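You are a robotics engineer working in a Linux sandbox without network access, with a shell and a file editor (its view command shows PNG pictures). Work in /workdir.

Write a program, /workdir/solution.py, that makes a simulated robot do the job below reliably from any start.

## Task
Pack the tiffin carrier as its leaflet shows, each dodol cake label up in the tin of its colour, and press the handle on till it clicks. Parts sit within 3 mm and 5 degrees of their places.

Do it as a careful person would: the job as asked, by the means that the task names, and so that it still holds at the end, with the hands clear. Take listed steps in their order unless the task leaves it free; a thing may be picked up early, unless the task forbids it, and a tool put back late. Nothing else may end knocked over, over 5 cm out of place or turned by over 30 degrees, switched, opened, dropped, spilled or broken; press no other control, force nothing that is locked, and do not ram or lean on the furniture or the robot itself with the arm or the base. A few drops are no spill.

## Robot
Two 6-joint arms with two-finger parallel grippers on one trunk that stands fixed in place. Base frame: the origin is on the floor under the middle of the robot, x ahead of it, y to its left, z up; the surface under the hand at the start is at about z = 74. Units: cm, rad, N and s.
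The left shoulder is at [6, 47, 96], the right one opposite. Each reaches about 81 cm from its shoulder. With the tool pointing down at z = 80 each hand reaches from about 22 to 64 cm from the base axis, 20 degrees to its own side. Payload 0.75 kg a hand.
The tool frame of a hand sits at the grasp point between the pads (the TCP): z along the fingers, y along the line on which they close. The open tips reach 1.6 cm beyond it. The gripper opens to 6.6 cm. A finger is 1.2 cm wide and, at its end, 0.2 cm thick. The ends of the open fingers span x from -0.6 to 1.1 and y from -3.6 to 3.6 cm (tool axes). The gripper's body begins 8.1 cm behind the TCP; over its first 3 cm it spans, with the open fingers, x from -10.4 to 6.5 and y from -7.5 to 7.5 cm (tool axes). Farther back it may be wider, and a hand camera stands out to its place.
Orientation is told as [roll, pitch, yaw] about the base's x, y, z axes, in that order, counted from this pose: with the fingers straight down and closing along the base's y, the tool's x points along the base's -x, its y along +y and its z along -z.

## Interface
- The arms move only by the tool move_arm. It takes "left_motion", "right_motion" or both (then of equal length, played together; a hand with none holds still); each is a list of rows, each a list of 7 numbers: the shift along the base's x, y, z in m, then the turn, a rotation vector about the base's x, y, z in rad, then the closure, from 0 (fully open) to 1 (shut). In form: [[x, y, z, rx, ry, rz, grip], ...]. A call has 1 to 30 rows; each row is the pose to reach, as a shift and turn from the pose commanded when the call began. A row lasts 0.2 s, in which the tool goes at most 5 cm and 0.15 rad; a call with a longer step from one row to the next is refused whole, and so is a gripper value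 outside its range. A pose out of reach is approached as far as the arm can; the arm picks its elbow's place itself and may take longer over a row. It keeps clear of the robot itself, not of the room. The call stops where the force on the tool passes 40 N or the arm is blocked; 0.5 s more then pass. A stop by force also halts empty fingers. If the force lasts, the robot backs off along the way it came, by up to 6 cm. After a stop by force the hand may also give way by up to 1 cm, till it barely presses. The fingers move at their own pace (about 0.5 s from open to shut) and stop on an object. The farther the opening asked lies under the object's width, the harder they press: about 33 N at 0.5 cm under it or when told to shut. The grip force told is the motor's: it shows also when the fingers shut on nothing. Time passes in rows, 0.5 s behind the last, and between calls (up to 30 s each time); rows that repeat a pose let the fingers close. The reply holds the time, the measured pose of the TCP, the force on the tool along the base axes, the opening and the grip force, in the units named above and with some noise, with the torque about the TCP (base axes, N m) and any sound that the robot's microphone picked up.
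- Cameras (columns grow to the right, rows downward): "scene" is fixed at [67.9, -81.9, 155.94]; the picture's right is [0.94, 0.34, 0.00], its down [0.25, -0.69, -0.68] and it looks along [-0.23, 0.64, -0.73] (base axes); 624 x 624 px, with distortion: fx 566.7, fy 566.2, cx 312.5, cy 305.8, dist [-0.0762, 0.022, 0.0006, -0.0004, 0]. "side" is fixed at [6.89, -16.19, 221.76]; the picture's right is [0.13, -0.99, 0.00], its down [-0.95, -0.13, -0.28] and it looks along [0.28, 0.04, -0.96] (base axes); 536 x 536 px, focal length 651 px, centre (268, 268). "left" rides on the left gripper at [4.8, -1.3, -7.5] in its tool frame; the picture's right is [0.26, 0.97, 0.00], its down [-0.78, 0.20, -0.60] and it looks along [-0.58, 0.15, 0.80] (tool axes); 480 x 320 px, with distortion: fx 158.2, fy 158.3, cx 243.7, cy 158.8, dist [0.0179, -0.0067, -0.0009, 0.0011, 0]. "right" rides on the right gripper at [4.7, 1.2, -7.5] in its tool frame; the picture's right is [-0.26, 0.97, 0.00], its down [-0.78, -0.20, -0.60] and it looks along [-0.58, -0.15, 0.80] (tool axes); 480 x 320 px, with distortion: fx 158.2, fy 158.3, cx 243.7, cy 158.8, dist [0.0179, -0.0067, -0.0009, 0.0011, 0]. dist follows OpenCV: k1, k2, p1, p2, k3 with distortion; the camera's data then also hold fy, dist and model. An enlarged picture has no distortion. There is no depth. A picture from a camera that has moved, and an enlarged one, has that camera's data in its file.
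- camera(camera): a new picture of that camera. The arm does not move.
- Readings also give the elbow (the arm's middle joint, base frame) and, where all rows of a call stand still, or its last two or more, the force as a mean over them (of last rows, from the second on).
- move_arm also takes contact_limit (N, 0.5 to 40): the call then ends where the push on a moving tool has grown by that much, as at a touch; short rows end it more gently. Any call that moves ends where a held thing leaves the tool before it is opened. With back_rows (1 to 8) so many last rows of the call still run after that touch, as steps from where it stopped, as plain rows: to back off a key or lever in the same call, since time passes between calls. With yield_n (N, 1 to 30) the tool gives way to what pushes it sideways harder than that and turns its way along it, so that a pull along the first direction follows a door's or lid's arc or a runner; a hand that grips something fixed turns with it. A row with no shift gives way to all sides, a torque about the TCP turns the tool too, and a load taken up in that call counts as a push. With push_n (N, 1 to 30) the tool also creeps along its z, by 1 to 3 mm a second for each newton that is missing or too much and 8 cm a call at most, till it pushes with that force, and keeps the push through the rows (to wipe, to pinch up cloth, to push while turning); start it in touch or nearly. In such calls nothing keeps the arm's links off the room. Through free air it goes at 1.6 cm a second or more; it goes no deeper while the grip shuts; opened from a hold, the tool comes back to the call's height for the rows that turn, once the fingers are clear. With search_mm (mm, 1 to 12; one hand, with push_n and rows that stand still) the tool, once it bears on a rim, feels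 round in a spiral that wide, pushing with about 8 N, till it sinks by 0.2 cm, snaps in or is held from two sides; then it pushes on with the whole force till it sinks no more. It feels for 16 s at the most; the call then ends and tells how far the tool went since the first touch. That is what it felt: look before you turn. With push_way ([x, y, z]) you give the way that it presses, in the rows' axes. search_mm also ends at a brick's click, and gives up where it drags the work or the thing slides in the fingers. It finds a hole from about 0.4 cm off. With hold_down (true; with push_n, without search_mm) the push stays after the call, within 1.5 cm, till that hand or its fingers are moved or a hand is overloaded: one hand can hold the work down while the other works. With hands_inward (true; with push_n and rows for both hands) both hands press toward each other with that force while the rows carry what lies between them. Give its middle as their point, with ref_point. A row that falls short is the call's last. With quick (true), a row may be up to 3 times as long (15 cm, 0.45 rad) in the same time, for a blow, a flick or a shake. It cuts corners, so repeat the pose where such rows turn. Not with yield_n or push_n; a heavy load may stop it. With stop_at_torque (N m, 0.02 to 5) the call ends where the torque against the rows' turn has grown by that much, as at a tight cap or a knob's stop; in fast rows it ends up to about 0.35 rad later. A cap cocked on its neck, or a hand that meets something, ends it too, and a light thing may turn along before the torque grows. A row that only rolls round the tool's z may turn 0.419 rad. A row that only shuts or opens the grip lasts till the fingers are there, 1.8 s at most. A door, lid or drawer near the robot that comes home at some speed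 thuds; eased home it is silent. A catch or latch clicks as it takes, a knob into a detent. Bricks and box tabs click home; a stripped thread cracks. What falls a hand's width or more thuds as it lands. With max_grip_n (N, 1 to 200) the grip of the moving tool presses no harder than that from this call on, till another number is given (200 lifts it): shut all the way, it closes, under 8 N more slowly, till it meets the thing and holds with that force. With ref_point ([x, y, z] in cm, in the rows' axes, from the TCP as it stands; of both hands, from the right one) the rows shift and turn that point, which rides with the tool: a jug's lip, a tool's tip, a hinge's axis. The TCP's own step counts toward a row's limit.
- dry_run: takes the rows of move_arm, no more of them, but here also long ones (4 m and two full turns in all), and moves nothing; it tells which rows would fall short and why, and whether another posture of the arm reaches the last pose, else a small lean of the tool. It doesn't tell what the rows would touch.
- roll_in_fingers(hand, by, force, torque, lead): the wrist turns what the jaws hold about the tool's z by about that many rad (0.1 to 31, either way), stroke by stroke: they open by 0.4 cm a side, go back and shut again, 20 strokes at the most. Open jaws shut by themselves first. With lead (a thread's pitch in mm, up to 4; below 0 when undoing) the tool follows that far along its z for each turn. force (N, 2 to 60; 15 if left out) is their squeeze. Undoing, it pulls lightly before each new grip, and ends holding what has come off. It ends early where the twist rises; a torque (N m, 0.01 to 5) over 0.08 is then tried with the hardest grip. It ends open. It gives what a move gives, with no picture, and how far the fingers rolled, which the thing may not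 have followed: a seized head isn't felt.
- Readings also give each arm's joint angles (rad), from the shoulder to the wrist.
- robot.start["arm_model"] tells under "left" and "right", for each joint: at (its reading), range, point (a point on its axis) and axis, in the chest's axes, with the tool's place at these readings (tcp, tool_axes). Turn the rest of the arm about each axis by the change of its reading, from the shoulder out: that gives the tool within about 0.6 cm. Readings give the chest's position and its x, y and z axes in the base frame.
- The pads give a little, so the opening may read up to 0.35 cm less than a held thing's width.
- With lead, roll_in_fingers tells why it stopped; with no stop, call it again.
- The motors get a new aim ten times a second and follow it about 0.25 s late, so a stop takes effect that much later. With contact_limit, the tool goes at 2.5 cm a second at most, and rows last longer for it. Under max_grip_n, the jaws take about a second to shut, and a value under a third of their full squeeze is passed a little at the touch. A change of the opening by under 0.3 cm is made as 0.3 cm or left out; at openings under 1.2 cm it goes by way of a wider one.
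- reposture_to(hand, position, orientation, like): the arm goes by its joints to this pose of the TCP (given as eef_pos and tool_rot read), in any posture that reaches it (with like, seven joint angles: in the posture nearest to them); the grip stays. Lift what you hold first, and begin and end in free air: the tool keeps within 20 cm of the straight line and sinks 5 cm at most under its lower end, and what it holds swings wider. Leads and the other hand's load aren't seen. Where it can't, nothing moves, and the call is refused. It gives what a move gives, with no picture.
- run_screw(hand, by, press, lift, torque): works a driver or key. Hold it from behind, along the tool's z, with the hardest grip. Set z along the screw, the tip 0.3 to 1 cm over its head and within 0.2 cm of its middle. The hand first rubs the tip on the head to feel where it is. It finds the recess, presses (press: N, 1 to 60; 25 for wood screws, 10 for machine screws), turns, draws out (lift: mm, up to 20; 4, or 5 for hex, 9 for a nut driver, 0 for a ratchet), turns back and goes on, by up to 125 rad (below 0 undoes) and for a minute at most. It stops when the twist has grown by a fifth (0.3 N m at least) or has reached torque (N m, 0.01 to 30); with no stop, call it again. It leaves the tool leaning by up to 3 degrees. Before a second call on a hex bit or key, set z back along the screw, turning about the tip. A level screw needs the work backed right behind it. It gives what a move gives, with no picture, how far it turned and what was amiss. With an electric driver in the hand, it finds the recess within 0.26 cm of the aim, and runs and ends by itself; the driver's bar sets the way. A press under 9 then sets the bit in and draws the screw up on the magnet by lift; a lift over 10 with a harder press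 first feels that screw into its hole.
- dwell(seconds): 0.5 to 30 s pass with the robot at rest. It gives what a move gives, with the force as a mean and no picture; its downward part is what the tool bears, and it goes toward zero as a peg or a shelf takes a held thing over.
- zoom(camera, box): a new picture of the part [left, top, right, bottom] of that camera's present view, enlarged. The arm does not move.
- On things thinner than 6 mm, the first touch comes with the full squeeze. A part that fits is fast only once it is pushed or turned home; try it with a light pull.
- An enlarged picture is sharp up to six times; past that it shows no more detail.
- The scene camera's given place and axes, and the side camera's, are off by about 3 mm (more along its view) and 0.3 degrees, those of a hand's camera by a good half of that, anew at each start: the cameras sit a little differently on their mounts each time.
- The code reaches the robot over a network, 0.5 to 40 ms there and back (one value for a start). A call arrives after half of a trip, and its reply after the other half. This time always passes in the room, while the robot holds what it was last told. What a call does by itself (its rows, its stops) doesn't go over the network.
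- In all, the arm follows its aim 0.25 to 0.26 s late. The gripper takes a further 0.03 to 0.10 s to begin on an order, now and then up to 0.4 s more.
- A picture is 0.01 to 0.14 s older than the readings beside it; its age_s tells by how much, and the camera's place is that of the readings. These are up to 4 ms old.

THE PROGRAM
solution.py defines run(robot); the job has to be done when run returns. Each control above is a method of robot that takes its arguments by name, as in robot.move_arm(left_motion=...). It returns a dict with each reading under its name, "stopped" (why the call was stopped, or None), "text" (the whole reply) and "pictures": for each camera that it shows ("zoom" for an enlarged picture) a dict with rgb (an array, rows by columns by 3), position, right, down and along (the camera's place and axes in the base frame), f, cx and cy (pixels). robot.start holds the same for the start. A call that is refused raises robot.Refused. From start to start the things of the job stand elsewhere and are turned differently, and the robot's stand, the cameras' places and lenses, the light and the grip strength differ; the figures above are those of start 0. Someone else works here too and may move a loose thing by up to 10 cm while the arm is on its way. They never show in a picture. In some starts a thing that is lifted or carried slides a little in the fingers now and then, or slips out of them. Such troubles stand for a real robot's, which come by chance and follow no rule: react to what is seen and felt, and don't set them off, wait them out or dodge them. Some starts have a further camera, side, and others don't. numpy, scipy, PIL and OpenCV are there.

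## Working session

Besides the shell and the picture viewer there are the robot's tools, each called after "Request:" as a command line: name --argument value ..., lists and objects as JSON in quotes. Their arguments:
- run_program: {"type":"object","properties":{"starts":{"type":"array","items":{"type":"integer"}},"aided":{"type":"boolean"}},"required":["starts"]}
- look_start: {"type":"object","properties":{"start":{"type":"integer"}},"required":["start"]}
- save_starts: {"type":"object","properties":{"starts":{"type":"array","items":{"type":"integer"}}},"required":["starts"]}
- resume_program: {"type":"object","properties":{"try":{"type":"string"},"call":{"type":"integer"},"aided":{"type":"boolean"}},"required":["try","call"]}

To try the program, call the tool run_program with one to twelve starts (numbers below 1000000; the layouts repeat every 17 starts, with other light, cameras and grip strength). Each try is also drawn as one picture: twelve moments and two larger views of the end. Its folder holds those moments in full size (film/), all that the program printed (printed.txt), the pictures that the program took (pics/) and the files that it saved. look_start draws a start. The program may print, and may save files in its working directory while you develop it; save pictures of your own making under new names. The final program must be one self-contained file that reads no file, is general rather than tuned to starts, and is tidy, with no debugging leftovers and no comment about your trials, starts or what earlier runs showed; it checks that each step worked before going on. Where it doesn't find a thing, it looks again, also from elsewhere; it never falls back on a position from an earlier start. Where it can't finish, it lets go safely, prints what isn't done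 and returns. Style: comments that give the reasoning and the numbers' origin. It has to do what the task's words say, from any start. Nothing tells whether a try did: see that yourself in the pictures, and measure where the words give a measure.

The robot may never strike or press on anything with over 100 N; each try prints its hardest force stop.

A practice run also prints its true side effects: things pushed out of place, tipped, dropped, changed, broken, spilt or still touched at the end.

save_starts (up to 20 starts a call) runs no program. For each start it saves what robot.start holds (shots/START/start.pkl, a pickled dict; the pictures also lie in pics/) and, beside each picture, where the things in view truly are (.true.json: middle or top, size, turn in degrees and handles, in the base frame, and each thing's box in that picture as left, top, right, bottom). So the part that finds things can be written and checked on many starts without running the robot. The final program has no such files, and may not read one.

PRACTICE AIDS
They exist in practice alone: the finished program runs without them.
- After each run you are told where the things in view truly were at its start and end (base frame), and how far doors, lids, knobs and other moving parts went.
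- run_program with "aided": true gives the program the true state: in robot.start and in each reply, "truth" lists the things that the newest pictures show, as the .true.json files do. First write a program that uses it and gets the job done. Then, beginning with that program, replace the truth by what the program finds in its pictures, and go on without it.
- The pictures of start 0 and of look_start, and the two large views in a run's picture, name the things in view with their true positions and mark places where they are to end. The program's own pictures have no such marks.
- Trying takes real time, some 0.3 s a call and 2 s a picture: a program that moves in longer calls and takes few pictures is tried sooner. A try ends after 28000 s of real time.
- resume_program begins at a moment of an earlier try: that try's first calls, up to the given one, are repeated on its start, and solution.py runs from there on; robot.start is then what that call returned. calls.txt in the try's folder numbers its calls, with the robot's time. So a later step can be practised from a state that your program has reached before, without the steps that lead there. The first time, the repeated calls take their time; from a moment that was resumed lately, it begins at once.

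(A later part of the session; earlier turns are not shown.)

```bash
cd /workdir; cat src/20_arm.py src/35_parts.py
```

```text
# ----------------------------------------------------------------------------
# The arms
# ----------------------------------------------------------------------------

FULL_OPENING = 6.6
# Link lengths, from the joint points of robot.start["arm_model"].
UPPER_ARM, FOREARM, WRIST_TO_TCP = np.array([5.96, 0, 30.0]), 30.0, 20.0
FOREARM_RADIUS = 3.2
LINK_TO_TOOL = np.array([[0, 0, 1.0], [0, 1, 0], [-1, 0, 0]])
JOINTS = [0, 1, 3, 4, 5, 6]  # the third of the seven readings is a fixed joint
# Friction makes each joint trail its command. This is that lag, measured by stepping the
# joints to and fro, less its scatter: a correction should fall short rather than overshoot.
JOINT_LAG = np.array([1.5, 11.5, 5.5, 2, 2, 0.5]) / 1000
JOINT_MARGIN = np.array([0.15, 0.07, 0.15, 0.3, 0.25, 0.35])  # to the joints' ends, for corrections
WAY_MARGIN = np.array([0.04, 0.03, 0.04, 0.04, 0.15, 0.04])  # in passing; the arm's sag bends the wrist the most
STRETCH = 58.5  # the arm is straight at 60.6 from shoulder to wrist; the rest is for corrections


class Arm:
    """One arm: its kinematics, and moves that make up for the joints' friction.

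    The tool lies some degrees and millimetres from where the motors read it.
    That error is learnt from pictures, and all poses given here are true ones.
    Rows are always reckoned from the latest reading, so a stopped call leaves
    nothing out of step.
    """

    def __init__(self, robot, hand):
        self.robot, self.hand, self.other = robot, hand, None
        self.note(robot.start)
        model = robot.start["arm_model"][hand]
        self.shoulder = np.array(model["point"][1]) + robot.start["chest position"]
        self.limits = np.array(model["range"])[JOINTS]
        self.side = 1 if hand == "left" else -1
        self.mirror = np.array([-self.side, 1, 1, -self.side, 1, -self.side])
        self.mount = inverse(self.read) @ camera_pose(robot.start["pictures"][hand])
        self.trailing = np.zeros(6)  # -1..1: on which side of its play each joint lies
        self.error, self.errors = np.zeros(6), []
        self.closure, self.clicks = 0.0, 0
        self.load, self.hold = None, np.eye(4)  # the part in the fingers, its pose in tool axes

    def note(self, reply):
        R = Rotation.from_euler("xyz", reply[self.hand + "_tool_rot"]).as_matrix()
        self.read = pose(R @ DOWN, reply[self.hand + "_eef_pos"])
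        self.angles = np.array(reply[self.hand + "_joint angles"])[JOINTS]
        self.opening = reply[self.hand + "_opening"]

    def command(self, rows, **options):
        try:
            reply = self.robot.move_arm(**{self.hand + "_motion": rows}, **options)
        except self.robot.Refused as refusal:
            raise Trouble(f"a move of the {self.hand} arm was refused: {refusal}") from refusal
        for arm in (self, self.other):
            arm.note(reply)
        self.carry()
        if any(sound in str(reply.get("heard")) for sound in ("click", "snap")):
            self.clicks += 1
            if "push_n" not in options and (not self.load or self.load.kind == "handle"):
                self.load = None  # to move it now would be to move the whole carrier
                raise Trouble("the handle has clicked home before it was pressed")
        if self.load and "left the tool" in str(reply["stopped"]):
            self.load.T[2, 3], self.load.lost = TABLE + self.load.sizes.rest, True
            self.load = None
        if reply["stopped"]:
            raise Trouble(f"the {self.hand} arm {reply['stopped']}")

    def carry(self):
        if self.load:
            self.load.T = self.tool @ self.hold

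    @property
    def tool(self):
        return nudged(self.read, self.error)

    @property
    def shape(self):
        return gripper_shape(round(self.opening, 1), self.side)

    @property
    def points(self):
        """Points on the hand and the arm's links, for the other arm to keep clear of."""
        elbow, wrist, _ = self.links(self.angles)
        bones = np.vstack([np.linspace(self.shoulder, elbow, 8), np.linspace(elbow, wrist, 12)])
        return np.vstack([moved(self.tool, self.shape.hedge)]
                         + [bones + FOREARM_RADIUS * k * way for way in (X, Y, Z) for k in (-1, 1)])

    @property
    def body(self):
        """The arm as it may hide things from a fixed camera."""
        shape, block = Shape(), corners(*[(-FOREARM_RADIUS, FOREARM_RADIUS)] * 3)
        joints = self.shoulder, *self.links(self.angles)[:2]
        shape.solids = [Solid(np.vstack([block + a, block + b])) for a, b in zip(joints, joints[1:])]
        shape.solids += [Solid(moved(self.tool, solid.vertices)) for solid in self.shape.solids]
        return Body(shape, np.eye(4))

    def learn(self, true):
        self.error = difference(self.read, true)
        self.errors.append((true, self.error))

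    def recall(self, goal):
        """Take on the error last seen in the posture most like goal's; less, the less alike."""
        def apart(entry):
            return norm(entry[0][:3, 3] - goal[:3, 3]) + 30 * norm(entry[0][:3, 2] - goal[:3, 2])
        if self.errors:
            nearest = min(reversed(self.errors), key=lambda entry: apart(entry) // 5)
            self.error = nearest[1] * math.exp(-(apart(nearest) / 50) ** 2)
            self.carry()

    def links(self, q):
        """Elbow, wrist and tool pose at joint angles q."""
        q = q * self.mirror
        waist = turn(Z * q[0])
        fore = waist @ turn(Y * (q[1] + q[2] - math.pi / 2))
        hand = fore @ turn(X * q[3]) @ turn(Y * q[4]) @ turn(X * q[5])
        elbow = self.shoulder + waist @ turn(Y * q[1]) @ UPPER_ARM
        wrist = elbow + FOREARM * fore[:, 0]
        return elbow, wrist, pose(hand @ LINK_TO_TOOL, wrist + WRIST_TO_TCP * hand[:, 0])

    def stretch(self, T):
        """Distance from shoulder to wrist, for one pose or an array of them."""
        return norm(T[..., :3, 3] - WRIST_TO_TCP * T[..., :3, 2] - self.shoulder, axis=-1)

    def distance(self, points):
        """How far points lie from the shoulder, seen from above."""
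        return norm((points - self.shoulder)[..., :2], axis=-1)

    def effort(self, T):
        """How awkward an array of poses is, from the stretch and the roll; infinite out of reach."""
        out = unit((T[..., :3, 3] - self.shoulder) * [1, 1, 0])
        natural = unit(np.cross(np.cross(Z, out), T[..., :3, 2]))  # the tool's x in the middle of its roll
        roll = np.arccos(np.clip((natural * T[..., :3, 0]).sum(-1), -1, 1))
        stretch = self.stretch(T)
        return np.where(stretch < STRETCH, 0.04 * (stretch - 54).clip(0) + 0.02 * roll ** 2, np.inf)

    def solve(self, T, near=None):
        """Joint angles for a tool pose, elbow up; with near, the wrist posture next to it."""
        w = T[:3, 3] - WRIST_TO_TCP * T[:3, 2] - self.shoulder
        upper = norm(UPPER_ARM)
        d = np.clip(norm(w), 5, upper + FOREARM - 1e-3)
        waist, rise = math.atan2(w[1], w[0]), math.atan2(w[2], math.hypot(w[0], w[1]))
        shoulder = (math.atan2(UPPER_ARM[2], UPPER_ARM[0]) - rise
                    - math.acos((upper ** 2 + d * d - FOREARM ** 2) / (2 * upper * d)))
        dip = math.acos((FOREARM ** 2 + d * d - upper ** 2) / (2 * FOREARM * d)) - rise
        W = (turn(Z * waist) @ turn(Y * dip)).T @ T[:3, :3] @ LINK_TO_TOOL.T
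        q = self.mirror * [waist, shoulder, dip - shoulder + math.pi / 2,
                           math.atan2(W[1, 0], -W[2, 0]), math.acos(np.clip(W[0, 0], -1, 1)),
                           math.atan2(W[0, 1], W[0, 2])]
        if near is not None:
            flipped = q * [1, 1, 1, 1, -1, 1] + [0, 0, 0, math.pi, 0, math.pi]
            q = min((near + wrap(k - near) for k in (q, flipped)), key=lambda k: norm(k - near))
        return q

    def reaches(self, T, stretch=STRETCH, margin=JOINT_MARGIN, bend=0.25):
        """Whether T can be held with room for corrections, the wrist bent well off straight."""
        if not 22 < self.stretch(T) < stretch:
            return False
        q = self.solve(T)
        return bool(np.all(q > self.limits[:, 0] + margin) and np.all(q < self.limits[:, 1] - margin)
                    and q[4] > bend and abs(q[3]) < 2.0)

    def posture(self, T, near):
        """Joint angles for T or, at the edge of the reach, for a pose just inside it.

        A row out of reach ends its call, and at a nearly straight elbow the joints' friction reads as 40 N.
        """
        inward = unit(self.shoulder - backed(T, WRIST_TO_TCP)[:3, 3])
        T = shifted(T, inward * max(self.stretch(T) - STRETCH - 0.7, 0))
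        return self.solve(T, near).clip(self.limits[:, 0] + WAY_MARGIN, self.limits[:, 1] - WAY_MARGIN)

    def follow(self, path, rest=2, **options):
        """Go through the poses of path, one to a row, and stay for rest more rows."""
        path = [nudged(T, -self.error) for T in list(path) + [path[-1]] * rest]
        while path:
            q = self.solve(self.read, self.angles)
            origin, rows = self.links(q + JOINT_LAG * self.trailing)[2], [np.zeros(6)]
            # A call takes 30 rows of up to 5 cm and 0.15 rad; its rotation vectors must not wrap at half a turn.
            while path and len(rows) < 28 and norm(rows[-1][3:]) < 2.2:
                aim = path.pop(0)
                ahead = self.posture(aim, q)
                # A joint counts as having turned round once it is to go back by 2 mrad.
                self.trailing = np.clip(self.trailing + (ahead - q) / 0.001, -1, 1)
                q = ahead
                row = difference(origin, self.links(q + JOINT_LAG * self.trailing)[2])
                count = math.ceil(max(norm((row - rows[-1])[:3]) / 4.9, norm((row - rows[-1])[3:]) / 0.145, 1))
                rows += list(np.linspace(rows[-1], row, count + 1)[1:])
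            self.command([[*map(float, row[:3] / 100), *map(float, row[3:]), self.closure] for row in rows[1:31]],
                         **options)
            # The tool comes to rest up to 2 cm off its command; a push moves it by design.
            short = difference(self.read, aim)
            if not options and max(norm(short[:3]) / 4, norm(short[3:]) / 0.35) > 1:
                raise Trouble(f"the {self.hand} arm fell {norm(short[:3]):.0f} cm short")

    def line(self, goal, step=3.0, start=None):
        """Poses along the straight line to goal, step cm or 0.12 rad apart."""
        start = self.tool if start is None else start
        d = difference(start, goal)
        count = max(1, math.ceil(max(norm(d[:3]) / step, norm(d[3:]) / 0.12)))
        return [nudged(start, d * k / count) for k in range(1, count + 1)]

    def sweep(self, goal, step=3.0, start=None):
        """Poses on an arc round the shoulder to goal; the tool turns as the joints would."""
        start = self.tool if start is None else start
        a, b = self.solve(start), self.solve(goal)
        ends = [T[:3, 3] - self.shoulder for T in (start, goal)]
        ends = [np.array([math.hypot(*p[:2]), bearing(p), p[2]]) for p in ends]
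        radial, around, rise = ends[1] - ends[0]
        length = norm([radial, around * max(ends[0][0], ends[1][0]), rise])
        count = max(1, math.ceil(max(length / step, np.abs(b - a).max() / 0.11,
                                     norm(difference(start, goal)[3:]) / 0.11)))
        path = []
        for share in np.arange(1, count + 1) / count:
            radius, angle, z = ends[0] + share * (ends[1] - ends[0])
            path.append(pose(self.links(a + share * (b - a))[2][:3, :3],
                             self.shoulder + radius * heading(angle) + z * Z))
        return path

    def go(self, goal, step=3.0, **options):
        self.follow(self.line(goal, step), **options)

    def settle(self, goal, within, tries=4):
        """Go to goal and correct till the readings are within so many cm of it.

        Each try ends about 1 mm off, by chance, however small or slow its step.
        """
        for _ in range(tries):
            d = difference(self.tool, goal)
            if max(norm(d[:2]), abs(d[2]) / 2, 5 * norm(d[3:])) < within:
                break
            self.go(goal, 1.5)

    def grip(self, opening, force=200):
        self.closure = float(np.clip(1 - opening / FULL_OPENING, 0, 1))
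        self.command([[0, 0, 0, 0, 0, 0, self.closure]] * 3, max_grip_n=force)

# A tin's axes: origin in the middle of its rim, z up, x through its lugs or straps.
RIM, WALL, TIN_HEIGHT, PITCH = 5.0, 4.86, 4.5, 4.0  # WALL: the middle of the wall
STRAP, STRAP_TOP, LUG_BOTTOM = 5.7, 15.4, -1.65
CAKE_RADIUS, CAKE_HEIGHT = 2.8, 2.6  # a cake's origin is the middle of its label
SKIRT, KNOB_TOP = 0.6, 2.2  # below and above the lid's origin, which sits in the rim's plane
GRIP_HEIGHT, GRIP_RADIUS = 4.0, 0.9  # the handle's origin is under the middle of its bar
BOARD = np.array([15.0, 12.5, 0.8])  # half its length, half its width, its thickness
TABLE = 74.0
FLOOR = -4.1  # of a tin, inside

# The leaflet's steps in their order, each with the height of the part's origin over the base's rim.
SEATS = {"green cake": FLOOR + CAKE_HEIGHT}
for level, colour in enumerate(("yellow", "red", "purple"), 1):
    SEATS[colour + " tin"] = level * PITCH
    SEATS[colour + " cake"] = level * PITCH + FLOOR + CAKE_HEIGHT
SEATS.update(lid=3 * PITCH, handle=STRAP_TOP - 1.2)


def bowl():
    """A tin without lugs: a dark rim, light inside."""
    shape = Shape()
    shape.ring(4.765, 0, 90, -1, 1)
    shape.ring(4.765, -0.16, 90, -1, -1)
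    shape.ring(5.015, 0, 36, 1, -1)
    shape.ring(5.015, -0.11, 48, 0, 1)
    shape.ring(4.94, -3.92, 36, 0, 1)
    shape.barrel([0, 0, -3.92], [0, 0, -0.3], 4.94)
    shape.solids.append(Wall(WALL, -TIN_HEIGHT, -0.05))
    return shape


def tin_shape():
    shape = bowl()
    for k in (-1, 1):
        shape.box([5.17 * k, 6.24 * k], [-1.025, 1.025], [LUG_BOTTOM, -0.64], 0.2)
        shape.loop(corners([5.48 * k, 5.925 * k], [-0.71, 0.71], [-0.64])[[0, 1, 3, 2]], 0.2)
    return shape


def base_shape():
    shape = bowl()
    for x in (-STRAP, STRAP):
        shape.strip([x - 0.15, x + 0.15], [-0.6, 0.6], [-3.7, 14.8], 0.45)
        shape.loop([[x, -0.6, 14.8], [x, -0.25, STRAP_TOP], [x, 0.25, STRAP_TOP], [x, 0.6, 14.8]], 0.2)
    return shape


def cake_shape():
    shape = Shape()
    shape.ring(1.505, 0, 36, -1)  # the white label, and the coloured ring on it
    shape.ring(1.38, 0, 24, 1)
    shape.ring(1.27, 0, 24, -1)
    shape.ring(2.78, -0.46, 72, 0, -1)
    shape.ring(2.72, -CAKE_HEIGHT, 24, 0, 1)
    shape.ring(2.72, -CAKE_HEIGHT, 72, -1, 1)  # the wrapper gleams along its lower edge
    shape.barrel([0, 0, -2.4], [0, 0, -0.5], 2.78, 0.2)
    shape.solids.append(Solid(np.vstack([circle(2.7, -2.55), circle(2.7, -0.45), circle(2.45, 0)])))
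    return shape


def lid_shape():
    shape = Shape()
    shape.ring(5.045, 0.24, 100, 0, -1)
    shape.ring(5.045, 0, 100, 0, 1)
    shape.ring(4.62, -SKIRT, 72, 0, 1)
    shape.ring(1.085, 1.93, 36, 1, -1)  # the dark knob
    shape.ring(1.085, 0.71, 36, 1, 1)
    shape.barrel([0, 0, 0.75], [0, 0, 1.85], 1.085, 0.2)
    shape.solids.append(Solid(np.vstack([circle(5, 0.03), circle(5, 0.2), circle(1, 0.65)])))
    shape.solids.append(Solid(np.vstack([circle(4.6, -SKIRT), circle(4.6, 0)])))
    shape.solids.append(Solid(np.vstack([circle(1.03, 0.7), circle(1.03, 1.9)])))
    return shape


@functools.cache
def carrier_shape(packed):
    """The base with the parts named in packed; cakes lie too deep to tell anything."""
    shape = base_shape()
    for name in packed:
        if not name.endswith("cake"):
            shape.include(KINDS[name.split()[-1]].shape, SEATS[name])
    return shape


def handle_shape():
    shape = Shape()
    top = Z * GRIP_HEIGHT
    shape.box([-5.17, 5.17], [-1.0, 1.0], [0.02, 0.38], 0.5)
    shape.barrel(top - 2.5 * X, top + 2.5 * X, GRIP_RADIUS, 0.2)
    shape.solids.append(Solid(np.vstack([circle(r, x)[:, ::-1] + top for r, x in
                                         ((0.62, -3.55), (0.86, -2.5), (0.86, 2.5), (0.62, 3.55))])))
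    for k in (-1, 1):
        shape.box([5.17 * k, 6.24 * k], [-1.02, 1.02], [0, 1.47], 0.3)
        shape.barrel(top + 2.6 * k * X, top + 3.6 * k * X, GRIP_RADIUS, 0.2, 0.66)
        shape.loop(circle(0.66, 3.6 * k)[:, ::-1] + top)
        bend = [[k * (4.7 + math.sin(a)), 0, 3.0 + math.cos(a)] for a in np.linspace(0, math.pi / 2, 5)]
        rod = [top + 3.7 * k * X, *bend, [STRAP * k, 0, 1.6]]
        for a, b in zip(rod, rod[1:]):
            shape.barrel(a, b, 0.235)
    return shape


@functools.cache
def gripper_shape(opening, side):
    """The gripper's bodies in tool axes: two fingers, their rail, two cameras, the wrist."""
    shape, g = Shape(), opening / 2
    for k in (-1, 1):
        shape.solids.append(Solid(np.vstack([
            corners([-0.6, 0.65], [k * g, k * (g + 0.25)], [1.6]),
            corners([-2.05, 2.05], [k * (g + 0.3), k * (g + 2.2)], [-3.6]),
            corners([-2.65, 2.65], [k * (g + 0.6), k * (g + 2.7)], [-5.4, -6.2]),
            corners([-2.2, 1.7], [k * (g + 0.7), k * (g + 2.6)], [-8.1])])))
    for box in (([-3.2, 2.2], [-7.5, 7.5], [-9.9, -7.8]),
                ([3.6, 6.5], [-1.25 * side - 2.2, -1.25 * side + 2.2], [-9.6, -7.7]),
                ([-10.4, -6.5], [-2.2, 2.2], [-12.9, -8.9]),
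                ([-6.5, -4], [-1.3, 1.3], [-12.6, -11]),
                ([-4, 2.5], [-2.8, 2.8], [-22, -9.9])):
        shape.solids.append(Solid(corners(*box)))
    return shape


@functools.cache
def finger_shape(opening):
    """All that a hand's own camera sees of it."""
    shape = Shape()
    shape.solids = gripper_shape(opening, 1).solids[:2]
    return shape


def board_shape():
    shape = Shape()
    shape.loop(corners([-BOARD[0], BOARD[0]], [-BOARD[1], BOARD[1]], [0])[[0, 1, 3, 2]], 0.5)
    shape.samples[:, 6:9] = -unit(shape.samples[:, :3])  # it is lighter than the table
    return shape


# rest: height of the origin over the surface it lies on. foot: radius of what touches that surface.
# span: half its width from above. mass: its centre of mass on its z axis. least: the score that tells
# it from other things. opening: of the fingers on the way in. force: of the grip; a cake dents from 7 N on.
Kind = namedtuple("Kind", "shape rest foot span mass least opening force")
KINDS = {
    "base": Kind(base_shape(), TIN_HEIGHT, 4.6, RIM, -1.0, 0.44, 2.8, 200),
    "tin": Kind(tin_shape(), TIN_HEIGHT, 4.6, RIM, -2.7, 0.54, 2.8, 200),
    "cake": Kind(cake_shape(), CAKE_HEIGHT, 2.5, CAKE_RADIUS, -1.3, 0.4, FULL_OPENING, 4.5),
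    "lid": Kind(lid_shape(), SKIRT, 4.5, 5.1, 0.2, 0.5, 4.5, 200),
    "handle": Kind(handle_shape(), 1.0, 6.7, 3.0, 2.0, 0.44, 3.4, 200),
}
```

```bash
cd /workdir; cat tmp/pa.py; cat tmp/hb.sh; cat build.py; ls runs; cat src/30_shapes.py | head -30
```

```text
_cs=carrier_shape
@functools.cache
def carrier_shape(packed):
    G=float(os.environ.get('G',0));Z0=float(os.environ.get('Z0',12.4));TIP=float(os.environ.get('TIP',0))
    shape=Shape();shape.samples,shape.barrels=_cs(packed).samples,_cs(packed).barrels
    for x in (-STRAP,STRAP):
        if G: shape.strip([x-.15,x+.15],[-.6,.6],[Z0,14.8],G)
        if TIP:
            P=[[x, -0.6, 14.8], [x, -0.25, STRAP_TOP], [x, 0.25, STRAP_TOP], [x, 0.6, 14.8]]
            for a,b in zip(P,P[1:]): shape.line(a,b,TIP)
    shape.solids=_cs(packed).solids
    return shape
_w=Packer.watch
def watch(s,part,first=False):
    if first: s.anch=yaw_of(s.carrier.T)
    elif os.environ.get('ANCH'): s.carrier.T=spun(s.carrier.T,wrap(s.anch-yaw_of(s.carrier.T)))
    return _w(s,part,first)
Packer.watch=watch
#!/bin/bash
# hb.sh : hw2 on all sets, pooled
cd /workdir; export OMP_NUM_THREADS=1 OPENBLAS_NUM_THREADS=1; rm -f tmp/R_*.pkl
S=${SETS:-$(ls tmp/W | grep ^start_ | cut -c7-)}
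printf '%s\n' $S | xargs -P2 -I{} sh -c 'o=$(python tmp/hw2.py {} 2>&1 | tail -8); [ -z "$o" ] || echo "{}: $o"' | sed 's/_start/_/' | tr -s ' ' | cut -c1-600
python - <<'P'
import glob,pickle,numpy as np
A={}
for f in glob.glob('/workdir/tmp/R_*.pkl'):
    for m,v in pickle.load(open(f,'rb')).items(): A.setdefault(m,[]).extend(v)
for m,v in sorted(A.items()):
    v=np.array(v);print(m,len(v),'%.3f/%.2f/%.2f'%(np.sqrt((v**2).mean(0))[0],np.percentile(v[:,0],90),v.max(0)[0]),'y%.1f/%.1f'%(np.sqrt((v**2).mean(0))[1],abs(v[:,1]).max())*(m[:3] in('tin','han')),end=' | ')
print()
P
import glob,sys,re
s=''.join(open(f).read() for f in sorted(glob.glob('/workdir/src/*.py')))
if 'final' in sys.argv: s=re.sub(r'^ *#D .*\n','',s,flags=re.M)
else:
    s=s.replace('#D ','')+open('/workdir/tmp/dev.py').read()
    for extra in sys.argv[1:]: s+=open(extra).read()
compile(s,'solution.py','exec');open('/workdir/solution.py','w').write(s);print(len(s.split('\n')),'lines')
002_start13
003_start13
004_start13
005_start13
006_start20
006_start21
006_start22
007_start15
008_start0
008_start10
008_start12
008_start2
008_start6
008_start9
009_start0
009_start2
010_start0
010_start16
011_start16
012_start0
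012_start11
012_start16
013_start101
013_start103
013_start104
013_start105
013_start106
013_start107
013_start108
013_start109
016_start5003
016_start5008
016_start5012
016_start5015
016_start5019
016_start5020
016_start5021
016_start5026
016_start5029
016_start5030
016_start5032
016_start5033
018_start101
018_start103
018_start104
018_start106
018_start107
018_start5012
018_start5030
018_start5033
019_start103
019_start106
019_start107
019_start5001
019_start5006
019_start5010
019_start5014
019_start5030
020_start106
020_start5030
020_start6001
020_start6003
020_start6007
020_start6008
020_start6010
020_start6011
020_start6012
020_start6014
020_start6015

# ----------------------------------------------------------------------------
# Shapes of the parts and of the gripper (measured in enlarged pictures)
# ----------------------------------------------------------------------------

def corners(xs, ys, zs):
    return np.array([[x, y, z] for x in xs for y in ys for z in zs], float)


def circle(radius, z, count=16):
    return radius * heading(np.arange(count) * 2 * math.pi / count) + Z * z


class Solid:
    """A convex body, kept as its face planes."""

    def __init__(self, vertices):
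        self.vertices = np.asarray(vertices, float)
        planes = np.unique(ConvexHull(self.vertices).equations.round(5), axis=0)
        self.normals, self.offsets = planes[:, :3], planes[:, 3]

    def raised(self, height):
        return Solid(self.vertices + Z * height)

    def distance(self, points):
        """No more than the points' distance from the body; below zero inside it."""
        return (points @ self.normals.T + self.offsets).max(-1)

    def hides(self, points, eye, grow):
        outside = points @ self.normals.T + self.offsets - grow
```

```bash
cd /workdir; for s in 6003 6008 6010; do echo == $s; awk '/MOVE handle.*final=True/{f=1} f' runs/020_start$s/dbg.txt | grep -v "travel\|sight \|err=" | cut -c1-190 | head -42; done
```

```text
== 6003
634 MOVE handle right final=True lean=14 level=True [ 44.9 -15.4  75.1] -> [ 54.5 -34.3  93.5] vs[0.0 0.1 -0.0 t92/92 y0]
644   at grasp d=(0.06 0.03 0.14|0.0 -0.4 -0.2)
645   opening 1.67 force 33.0
647   hold handle 0.60 d=(-0.17 -0.07 -0.15|0.1 0.9 -0.0) vs[0.1 0.0 0.2 t92/92 y-0]
653    turns 2 -3 0.10
653    watch [58 47 58 53] 3 dt=0.34 rel[0.13 0.17 0.01 t3/0 y-3]
657    watch [57 46 60 53] 2 dt=0.08 rel[0.19 0.12 -0.01 t2/0 y-5]
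657   gate 0 h=3.2 0.42 -0.11 t1.5 c0.1
660    watch [57 45 59 52] 0 dt=0.02 rel[0.27 -0.04 -0.08 t1/0 y-7]
660   gate 0 h=3.2 0.25 0.02 t1.0 c0.1
667    watch [55 44 51 52] 2 dt=0.07 rel[0.20 0.09 0.00 t1/0 y-7]
667   gate 1 h=1.6 0.09 0.00 t0.4 c0.2
668   down [0.2  1.14 0.01] true[-0.2 0.1 1.1 t1]
673    watch [54 31 55 38] 1 dt=0.37 rel[0.49 -0.34 -0.63 t27/0 y-2]
679    watch [55 30 59 36] 2 dt=0.35 rel[0.13 0.08 0.16 t27/0 y-2]
679 TROUBLE the handle does not show in the carrier
690 survey: boards=2 missing=['handle'] 
722 look round: boards=2 missing=[] ['handle vs[-25.4 59.0 -21.1 t92/27 y70]']
723   untracked handle as {} 0.19 vs[-25.5 57.4 -21.1 t92/27 y70]
723 MOVE handle left final=False lean=27 level=True [26.2 25.9 75.1] -> [37.8 -9.2 75. ] vs[-25.4 59.0 -21.1 t92/27 y70]
726 TROUBLE the left hand's camera does not show the handle where it was
734 survey: boards=2 missing=['handle'] 
782 look round: boards=2 missing=['handle'] 
782 TROUBLE no camera shows the handle on the table
787    watch [56 37 51 33] 4 dt=0.70 rel[0.03 0.46 -0.18 t27/0 y-3]
787 TROUBLE the handle does not show in the carrier
790 cpu 571 mem 428
== 6008
777 MOVE handle right final=True lean=14 level=True [ 51.8 -48.8  75.9] -> [ 46.7 -19.3  92.7] vs[0.4 0.2 -0.0 t92/92 y0]
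786   at grasp d=(0.04 -0.04 0.33|-0.0 -0.3 0.0)
787   opening 1.66 force 33.3
789   hold handle 0.53 d=(-0.01 -0.10 -0.13|0.5 -1.5 0.6) vs[0.4 0.2 0.3 t92/93 y-1]
794    watch [61 47 50 48] 4 dt=0.57 rel[0.22 -0.10 -0.04 t0/0 y-4]
797    watch [60 47 55 51] 2 dt=0.05 rel[0.28 -0.05 -0.02 t0/0 y-5]
797   gate 0 h=3.2 0.26 0.08 t0.1 c0.3
800    watch [60 47 55 51] 2 dt=0.02 rel[0.22 0.05 -0.06 t1/0 y-5]
800   gate 0 h=3.2 0.07 0.04 t0.4 c0.2
804    watch [60 48 46 49] 3 dt=0.06 rel[0.25 -0.01 -0.04 t0/0 y-5]
804   gate 1 h=1.6 0.08 0.06 t0.7 c0.2
805   down [0.21 0.78 0.04] true[-0.3 0.2 0.7 t4]
810    watch [59 30 52 34] 2 dt=0.11 rel[0.59 -0.23 -0.01 t27/0 y-2]
816    watch [59 33 54 37] 2 dt=0.55 rel[0.10 0.26 -0.06 t27/0 y0]
816 TROUBLE the handle does not show in the carrier
826 survey: boards=2 missing=['handle'] 
874 look round: boards=2 missing=['handle'] 
874 TROUBLE no camera shows the handle on the table
878    watch [61 27 49 34] 2 dt=0.37 rel[0.05 -0.33 0.31 t27/0 y-1]
878 TROUBLE the handle does not show in the carrier
886 survey: boards=2 missing=['handle'] 
934 look round: boards=2 missing=['handle'] 
934 TROUBLE no camera shows the handle on the table
934 cpu 572 mem 454
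== 6010
623 MOVE handle right final=True lean=38 level=True [33.6 -4.5 75.1] -> [ 52.8 -29.5  93.5] vs[0.1 0.1 -0.0 t92/92 y-0]
632   at grasp d=(0.19 -0.32 0.33|0.1 -0.0 -0.5)
633   opening 1.66 force 33.2
635   hold handle 0.54 d=(0.18 0.01 -0.32|-1.0 0.8 1.0) vs[0.2 -0.2 0.4 t92/93 y-1]
641    turns -4 1 -0.03
641    watch [63 51 70 61] 2 dt=0.70 rel[0.11 -0.30 -0.17 t1/0 y-1]
651    watch [61 48 63 63] 4 dt=0.06 rel[0.16 -0.31 -0.15 t3/0 y0]
651   gate 0 h=3.2 0.35 -0.05 t3.4 c0.2
654    watch [62 52 63 60] 3 dt=0.05 rel[0.16 -0.25 -0.14 t1/0 y-2]
654   gate 0 h=3.2 0.37 0.16 t0.4 c0.2
664    watch [61 47 59 62] 4 dt=0.06 rel[0.12 -0.23 -0.09 t3/0 y-4]
664   gate 0 h=3.2 0.44 0.11 t4.1 c0.3
674    watch [60 49 61 61] 1 dt=0.02 rel[0.17 -0.28 -0.14 t4/0 y-5]
674   gate 0 h=3.2 0.35 0.07 t4.0 c0.3
684    watch [61 51 50 59] 4 dt=0.06 rel[0.15 -0.28 -0.08 t3/0 y-3]
684   gate 1 h=1.6 0.19 -0.08 t3.6 c0.3
694    watch [61 51 49 60] 2 dt=0.03 rel[0.07 -0.24 -0.07 t4/0 y-4]
694   gate 1 h=1.6 0.21 -0.07 t3.8 c0.3
704    watch [60 53 53 60] 0 dt=0.07 rel[0.09 -0.18 -0.11 t4/0 y-4]
704   gate 1 h=1.6 0.25 0.30 t3.8 c0.3
714    watch [61 52 49 60] 1 dt=0.03 rel[0.14 -0.19 -0.05 t4/0 y-3]
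714   gate 1 h=1.6 0.18 -0.14 t4.1 c0.3
724    watch [60 51 50 58] 1 dt=0.03 rel[0.12 -0.08 -0.08 t4/0 y-3]
724   gate 1 h=1.6 0.28 -0.07 t4.0 c0.3
734    watch [60 52 52 59] 0 dt=0.08 rel[0.03 -0.10 -0.09 t5/0 y-3]
734   gate 1 h=1.6 0.33 0.12 t4.2 c0.3
744    watch [60 50 49 59] 4 dt=0.05 rel[0.09 -0.13 -0.02 t5/0 y-3]
744   gate 1 h=1.6 0.24 -0.21 t4.7 c0.3
745   down [0.25 0.47 0.08] true[0.1 -0.2 0.5 t4]
750    watch [60 46 64 67] 4 dt=0.31 rel[-0.01 0.09 -0.07 t0/0 y-2]
750   released [0.17 0.13 0.02] true[0.0 0.0 0.2 t0]
760   at grasp d=(-0.06 -0.11 0.07|-0.0 0.1 -0.1)
761   opening 1.61 force 32.9
762   press 12 0 z=97.60 o=1.4 true[0.1 0.0 0.1 t0]
763   press 16 0 z=97.57 o=1.4 true[0.1 0.0 0.1 t0]
764   press 20 0 z=97.57 o=1.38 true[0.2 0.1 0.1 t1]
765   press 25 0 z=95.73 o=1.04 true[0.1 0.1 0.0 t1]
766   ## heard: snap
766   press 30 1 z=95.62 o=1.04 true[0.1 0.0 0.0 t0]
769 DONE handle [0. 0. 0.] true[0.0 0.0 0.0 t0]
772 cpu 392 mem 415
```

```bash
cd /workdir; cat tmp/dev.py | cut -c1-220
```

```text
import pickle, traceback, time, re
TRUTH = {}
class Rec:
    """records all calls"""
    def __init__(s, robot):
        s._r = robot; s.start = robot.start; s.Refused = robot.Refused; s.log = [('start', {}, robot.start)]; s.sounds = []; s.n = 0
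    def __getattr__(s, n):
        def f(**kw):
            r = getattr(s._r, n)(**kw); s.log.append((n, kw, dict(r, pictures={c: dict(p, rgb=cv2.imencode('.png', p['rgb'])[1].tobytes()) for c, p in r.get('pictures', {}).items()}))); s.n += 1
            TRUTH.update({t['name']: t for t in r.get('truth', [])})
            extra = [l for l in r['text'].split('\n') if n != 'zoom' and not re.match(r'(time|left_|right_|chest|left joints|right joints|stops so far)', l)]
            if extra: s.sounds += extra; dbg('  ## ' + ' / '.join(extra)[:300])
            return r
        return f
    def heard(s):
        o, s.sounds = s.sounds, []; return len(o)
    def tag(s, name, **kw): s.log.append(('tag', dict(name=name, **kw), {}))
    def save(s):
        for k in range(0, len(s.log), 250): pickle.dump(s.log[k:k + 250], open('log%02d.pkl' % (k // 250), 'wb'))
DBG = []; REC = [None]
def dbg(t): DBG.append('%3d %s' % (REC[0].n if REC[0] else 0, t))
def fmt(d): return '(%.2f %.2f %.2f|%.1f %.1f %.1f)' % (*d[:3], *(d[3:] / DEG))
def true_name(n): return dict(base='green tiffin tin', lid='tiffin lid', handle='tiffin handle').get(n) or n.replace(' tin', ' tiffin tin').replace(' cake', ' dodol cake')
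OFF = dict(base=-5.45, tin=2.25, cake=1.3, lid=-.8, handle=-2.45)
def centre(p): return p.T[:3, 3] - OFF[p.kind] * p.T[:3, 2]
def vs(p):
    t = TRUTH.get(true_name(p.name))
    if not t: return ''
    return 'vs[%.1f %.1f %.1f t%.0f/%d y%.0f]' % (*(centre(p) - t['centre']), tilt_of(p.T) / DEG, t['tilt'], 0 if p.round else wrap(yaw_of(p.T) / DEG - t['yaw'], 180))
def vs_rel(p, c):
    t, u = TRUTH.get(true_name(p.name)), TRUTH.get(true_name('base'))
    if not (t and u): return ''
    return 'rel[%.2f %.2f %.2f t%d/%d y%.0f]' % (*(centre(p) - centre(c) - t['centre'] + u['centre']), t['tilt'], u['tilt'], 0 if p.round else wrap((yaw_of(p.T) - yaw_of(c.T)) / DEG - t['yaw'] + u['yaw'], 180))
def dbg_parts(cell, what):
    if REC[0]: REC[0].tag(what, parts={n: p.T for n, p in cell.parts.items()}, boards=list(cell.boards), packed=cell.packed, truth=dict(TRUTH))
    bad = [f'{n} {vs(p)}' for n, p in cell.parts.items() if true_name(n) in TRUTH and norm(centre(p) - TRUTH[true_name(n)]['centre']) > 1.3]
    dbg(f'{what}: boards={len(cell.boards)} missing={cell.missing} {bad or ""}')
def dbg_watch(free, poses, scores, fits):
    far, near, carrier, part = [copy.copy(k) for k in free]
    far.T, near.T, carrier.T, part.T = poses
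    dbg(f"   watch {np.round(100*np.array(scores)).astype(int)} {np.argmax([sum(f[0]) for f in fits])} dt={norm(difference(near.prior,near.T)[:3]):.2f} {vs_rel(part,carrier)}")
    if REC[0]: REC[0].tag('watch', far=far.camera, near=near.camera, tool=near.T, carrier=carrier.T, part=part.T, pname=part.name, truth=dict(TRUTH))
def dbg_lead(*a): pass
def dbg_handle(*a): pass
def dbg_track(p, name, s):
    if (p.name not in name and (name or p.kind != 'base')) or s < p.sizes.least: dbg(f'  untracked {p.name} as {name} {s:.2f} {vs(p)}')
def true_misfit(p):
    t, b = TRUTH.get(true_name(p.name)), TRUTH.get(true_name('base'))
    if not (t and b): return ''
    d = np.array(t['centre']) - b['centre'] + [0, 0, 5.45 + OFF[p.kind] - SEATS[p.name]]
    return 'true[%.1f %.1f %.1f t%d]' % (*d, t['tilt'])
real_run = run
def run(robot):
    REC[0] = robot = Rec(robot); t0 = time.process_time()
    try: real_run(robot)
    except Exception:
        dbg(traceback.format_exc()); print(traceback.format_exc()[-400:])
    finally:
        dbg('cpu %.0f mem %d' % (time.process_time() - t0, __import__('resource').getrusage(0).ru_maxrss // 1024)); open('dbg.txt', 'w').write('\n'.join(DBG) + '\n'); robot.save()
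```

```bash
cd /workdir; for d in runs/01[3689]_* runs/020_*; do awk -v d=$d '/MOVE .*final=True/{h=($3=="handle")} h&&/ gate /{g=$0} h&&/ down /{dn=$0; getline; w=$0; getline; print substr(d,6), "|", substr(g,index(g,"h=")), "|", substr(dn,index(dn,"down")), "|", substr($0,5,60)}' $d/dbg.txt; done | tr -s ' ' | cut -c1-170
```

```text
013_start103 | h=1.6 0.04 -0.01 t0.3 c0.0 | down [0.07 0.19 0.01] | watch [57 51 57 48] 1 dt=0.14 rel[0.14 -0.04 -0.09 t0/0 y
013_start104 | h=1.6 0.08 0.05 t0.2 c0.3 | down [0.05 0.16 0.01] | ## stops so far: 2, the hardest at 40 N
013_start105 | h=1.6 0.09 -0.24 t0.7 c0.3 | down [0.07 0.4 0.01] | released [0.28 0.15 0.02] true[0.1 -0.1 0.2 t0]
013_start106 | h=1.6 0.07 -0.14 t0.3 c0.2 | down [0.08 0.57 0.01] | ## stops so far: 1, the hardest at 40 N
013_start108 | h=1.6 0.07 0.10 t0.3 c0.2 | down [0.21 0.32 0.02] | released [0.22 0.09 0.02] true[0.0 -0.1 0.2 t0]
013_start109 | h=1.6 0.04 0.02 t0.6 c0.1 | down [0.1 0.48 0.01] | released [0.24 0.09 0.03] true[0.0 0.0 0.2 t0]
018_start101 | h=1.6 0.09 0.02 t0.7 c0.2 | down [0.04 0.29 0.01] true[0.0 0.1 0.4 t3] | released [0.16 0.13 0.01] true[0.0 0.0 0.2 t0]
018_start103 | h=1.6 0.09 -0.04 t0.1 c0.2 | down [0.14 0.2 0.01] true[0.0 -0.1 0.2 t1] | ## stops so far: 1, the hardest at 40 N
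018_start104 | h=1.6 0.08 0.00 t0.7 c0.1 | down [0.2 0.47 0.02] true[-0.1 -0.1 0.3 t1] | released [0.1 0.11 0.01] true[0.0 0.0 0.2 t0]
018_start106 | h=1.6 0.12 0.07 t0.4 c0.4 | down [0.16 0.17 0.01] true[0.0 0.0 0.2 t1] | released [0.22 0.12 0.02] true[0.0 0.0 0.2 t0]
018_start107 | h=1.6 0.05 0.10 t0.4 c0.1 | down [0.1 0.31 0.01] true[-0.1 0.0 0.3 t1] | ## stops so far: 1, the hardest at 43 N
018_start5012 | h=1.6 0.02 0.15 t0.9 c0.2 | down [0.03 0.27 0. ] true[0.0 0.1 0.2 t2] | released [0.14 0.12 0.01] true[0.0 0.0 0.2 t0]
018_start5033 | h=1.6 0.16 0.10 t0.1 c0.1 | down [0.05 0.22 0.01] true[0.0 0.1 0.2 t1] | released [0.34 0.11 0.01] true[0.0 0.0 0.2 t0]
019_start103 | h=1.6 0.07 0.09 t0.6 c0.1 | down [0.08 0.2 0.01] true[0.0 0.0 0.2 t1] | released [0.09 0.08 0.03] true[0.0 0.0 0.2 t0]
019_start106 | h=1.6 0.06 -0.08 t0.8 c0.1 | down [0.15 0.52 0.01] true[0.0 -0.2 0.5 t3] | released [0.52 0.14 0.02] true[-0.1 0.0 0.2 t0]
019_start106 | h=1.6 0.10 -0.12 t0.7 c0.2 | down [0.15 0.83 0.03] true[0.1 -0.3 0.8 t4] | released [0.57 0.12 0.02] true[0.0 0.0 0.2 t0]
019_start107 | h=1.6 0.08 -0.09 t0.3 c0.1 | down [0.06 0.32 0. ] true[0.0 0.1 0.3 t2] | released [0.18 0.11 0.02] true[0.0 0.0 0.2 t0]
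019_start5001 | h=1.6 0.10 0.02 t0.6 c0.2 | down [0.01 0.38 0.01] true[0.1 0.0 0.4 t1] | released [0.15 0.13 0.02] true[0.0 -0.1 0.2 t0]
019_start5006 | h=1.6 0.09 -0.06 t0.3 c0.0 | down [0.05 0.19 0. ] true[0.1 0.0 0.2 t1] | released [0.03 0.13 0. ] true[0.1 0.0 0.2 t0]
019_start5010 | h=1.6 0.07 -0.07 t1.3 c0.3 | down [0.12 0.29 0. ] true[0.0 0.0 0.4 t0] | released [0.06 0.13 0.02] true[0.0 0.1 0.2 t0]
019_start5014 | h=1.6 0.04 0.19 t0.5 c0.1 | down [0.16 0.12 0. ] true[0.0 0.0 0.2 t0] | released [0.12 0.15 0.01] true[0.0 0.0 0.2 t0]
020_start106 | h=1.6 0.12 -0.06 t0.3 c0.1 | down [0.08 0.23 0.01] true[0.0 -0.1 0.2 t1] | released [0.03 0.18 0.01] true[0.0 -0.1 0.2 t0]
020_start5030 | h=1.6 0.08 -0.10 t0.5 c0.2 | down [0.13 0.3 0.01] true[0.0 0.1 0.3 t2] | released [0.1 0.17 0.02] true[0.0 -0.1 0.2 t0]
020_start6001 | h=1.6 0.08 -0.12 t0.4 c0.1 | down [0.24 0.34 0.01] true[0.1 -0.1 0.2 t2] | released [0.13 0.13 0.01] true[0.0 0.1 0.2 t0]
020_start6003 | h=1.6 0.09 0.00 t0.4 c0.2 | down [0.2 1.14 0.01] true[-0.2 0.1 1.1 t1] | TROUBLE the hands' cameras lost sight of the handle
020_start6008 | h=1.6 0.08 0.06 t0.7 c0.2 | down [0.21 0.78 0.04] true[-0.3 0.2 0.7 t4] | TROUBLE the hands' cameras lost sight of the handle
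020_start6010 | h=1.6 0.24 -0.21 t4.7 c0.3 | down [0.25 0.47 0.08] true[0.1 -0.2 0.5 t4] | released [0.17 0.13 0.02] true[0.0 0.0 0.2 t0]
020_start6011 | h=1.6 0.07 -0.11 t0.7 c0.1 | down [0.1 0.22 0. ] true[0.1 0.1 0.2 t1] | released [0.12 0.12 0.01] true[0.0 0.0 0.2 t0]
020_start6012 | h=1.6 0.07 -0.19 t0.1 c0.1 | down [0.06 0.42 0.01] true[-0.1 -0.1 0.5 t1] | released [0.32 0.11 0.02] true[0.0 0.0 0.2 t0]
020_start6014 | h=1.6 0.13 0.04 t0.4 c0.1 | down [0.07 0.17 0.01] true[-0.1 0.0 0.1 t0] | released [0.2 0.14 0.01] true[-0.1 -0.1 0.2 t0]
020_start6015 | h=1.6 0.07 -0.09 t0.1 c0.2 | down [0.05 0.25 0.01] true[0.0 -0.1 0.3 t1] | released [0.16 0.13 0.01] true[0.0 0.0 0.2 t0]awk: fatal: cannot open file `runs/020_start6007/dbg.txt' for reading: No such file or directory
```

```bash
cd /workdir; awk '$1>=85 && $1<=290' runs/020_start6008/dbg.txt | grep -v "travel\|sight \|err=\|untracked" | cut -c1-170 | head -70
```

```text
 93   at grasp d=(-0.06 -0.11 -0.05|0.0 0.1 0.1)
 94   opening 5.46 force 4.3
 96   hold green cake 0.61 d=(0.14 -0.08 0.13|0.2 -0.8 -0.0) vs[0.1 0.3 -0.1 t1/0 y0]
100    watch [59 23 50 57] 4 dt=0.22 rel[0.09 -0.03 -0.02 t2/0 y0]
103    watch [61 27 48 57] 4 dt=0.10 rel[0.07 -0.11 -0.02 t1/0 y0]
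103   gate 0 h=21.5 0.23 0.21 t0.5 c0.2
107    watch [61 37 55 56] 0 dt=0.10 rel[-0.04 0.00 0.04 t1/0 y0]
107   gate 1 h=16.0 0.14 -0.07 t0.5 c0.3
110    watch [62 35 56 34] 2 dt=0.09 rel[-0.06 0.14 0.18 t1/0 y0]
114   hold green cake 0.61 d=(0.08 -0.01 -0.10|-0.7 -0.3 -0.0) vs[0.2 0.3 0.1 t1/1 y0]
116   put d=(-0.05 -0.08 0.05|0.2 -0.4 0.1)
122 survey: boards=2 missing=[] 
123 MOVE green cake right final=True lean=0 level=True [ 53.2 -31.2  77.4] -> [ 47.  -19.3  77. ] vs[0.5 0.3 0.0 t0/0 y0]
133   at grasp d=(0.08 -0.05 -0.01|-0.1 0.0 0.0)
134   opening 5.53 force 4.0
136   hold green cake 0.64 d=(0.21 -0.08 0.06|0.9 -0.6 -0.0) vs[0.3 0.3 -0.1 t1/1 y0]
141    watch [57 35 52 59] 0 dt=0.11 rel[-0.04 -0.17 -0.06 t2/0 y0]
144    watch [59 40 47 59] 0 dt=0.04 rel[0.02 -0.12 -0.04 t1/0 y0]
144   gate 0 h=21.5 0.11 0.29 t0.3 c0.1
147    watch [61 39 54 57] 4 dt=0.17 rel[-0.04 0.02 0.03 t1/0 y0]
147   gate 1 h=16.0 0.14 0.19 t1.0 c0.2
151    watch [61 34 48 39] 0 dt=0.08 rel[-0.00 0.02 0.11 t1/0 y0]
155   hold green cake 0.63 d=(0.11 0.08 -0.07|0.4 -1.1 0.0) vs[0.4 0.2 0.0 t3/3 y0]
157   put d=(-0.04 0.00 0.10|-0.0 0.1 0.1)
163 survey: boards=2 missing=[] 
164 MOVE green cake right final=True lean=0 level=True [ 53.1 -31.3  77.4] -> [ 47.  -19.3  77. ] vs[0.5 0.3 0.0 t0/0 y0]
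173   at grasp d=(-0.09 0.04 0.04|-0.0 -0.0 0.1)
174   opening 5.45 force 3.4
176   hold green cake 0.66 d=(-0.03 -0.16 0.11|-0.5 -1.2 -0.0) vs[0.3 0.4 -0.1 t1/1 y0]
180    watch [54 34 52 56] 1 dt=0.08 rel[0.05 -0.12 -0.08 t1/0 y0]
183    watch [56 35 53 56] 2 dt=0.02 rel[0.03 -0.12 -0.10 t1/0 y0]
183   gate 0 h=21.5 0.06 0.02 t0.7 c0.1
187    watch [58 34 54 55] 4 dt=0.06 rel[-0.01 0.06 -0.08 t1/0 y0]
187   gate 1 h=16.0 0.18 -0.08 t0.4 c0.2
190    watch [59 35 55 36] 3 dt=0.14 rel[-0.01 0.04 0.11 t1/0 y0]
194   hold green cake 0.65 d=(-0.05 0.04 -0.08|-0.4 -0.5 -0.0) vs[0.3 0.2 0.1 t2/2 y0]
197   put d=(0.02 -0.06 0.20|-0.0 0.0 -0.1)
203 survey: boards=2 missing=[] 
204 MOVE green cake right final=True lean=0 level=True [ 53.1 -31.3  77.4] -> [ 47.  -19.3  77. ] vs[0.4 0.3 0.0 t0/0 y0]
213   at grasp d=(-0.04 0.08 0.24|-0.2 0.0 -0.0)
214   opening 5.53 force 4.4
216   hold green cake 0.62 d=(0.32 0.01 -0.15|0.8 -0.5 -0.0) vs[0.3 0.3 0.2 t0/0 y0]
221    watch [55 36 47 60] 4 dt=0.01 rel[0.02 -0.05 -0.10 t3/0 y0]
224    watch [56 36 49 59] 0 dt=0.02 rel[0.01 -0.06 -0.09 t2/0 y0]
224   gate 0 h=21.5 0.10 -0.07 t0.7 c0.2
227    watch [58 42 48 58] 4 dt=0.05 rel[0.06 -0.03 -0.02 t1/0 y0]
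227   gate 1 h=16.0 0.17 0.34 t1.1 c0.2
230    watch [59 38 49 38] 0 dt=0.11 rel[0.03 0.07 0.00 t1/0 y0]
235   hold green cake 0.62 d=(0.10 0.15 -0.06|0.4 -0.1 0.0) vs[0.5 0.1 0.1 t2/0 y0]
238   put d=(-0.09 0.04 0.09|0.0 0.2 0.1)
245 survey: boards=2 missing=[] 
246 MOVE green cake right final=True lean=0 level=True [ 53.1 -31.2  77.4] -> [ 47.  -19.3  77. ] vs[0.5 0.3 0.0 t0/0 y0]
256   at grasp d=(-0.10 -0.03 -0.09|-0.1 0.1 -0.1)
257   opening 5.43 force 4.5
259   hold green cake 0.65 d=(-0.17 -0.05 0.21|-0.1 0.4 -0.0) vs[0.5 0.4 -0.2 t1/0 y0]
263    watch [53 34 50 57] 1 dt=0.03 rel[0.09 -0.03 -0.08 t1/0 y0]
266    watch [55 37 46 54] 2 dt=0.07 rel[0.03 -0.03 -0.08 t1/0 y0]
266   gate 0 h=21.5 0.13 -0.05 t0.4 c0.1
270    watch [57 36 55 56] 4 dt=0.05 rel[0.01 -0.01 -0.04 t1/0 y0]
270   gate 1 h=16.0 0.11 -0.05 t0.5 c0.2
273    watch [59 40 56 36] 3 dt=0.10 rel[-0.03 0.04 -0.00 t1/0 y0]
273   gate 2 h=10.6 0.26 0.14 t0.9 c0.2
277    watch [54 34 52 46] 3 dt=0.03 rel[0.01 0.07 0.09 t1/0 y0]
277   gate 3 h=5.1 0.04 0.00 t0.7 c0.0
280    watch [47 40 57 50] 2 dt=0.07 rel[-0.01 0.00 0.19 t1/0 y0]
280   gate 4 h=1.2 0.13 0.22 t0.4 c0.2
288    watch [46 37 60 45] 3 dt=0.06 rel[-0.02 0.05 0.14 t0/0 y0]
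288   gate 5 h=0.1 0.07 0.07 t0.5 c0.1
288   down [0.07 0.17 0.01] true[0.0 0.0 0.0 t0]
```

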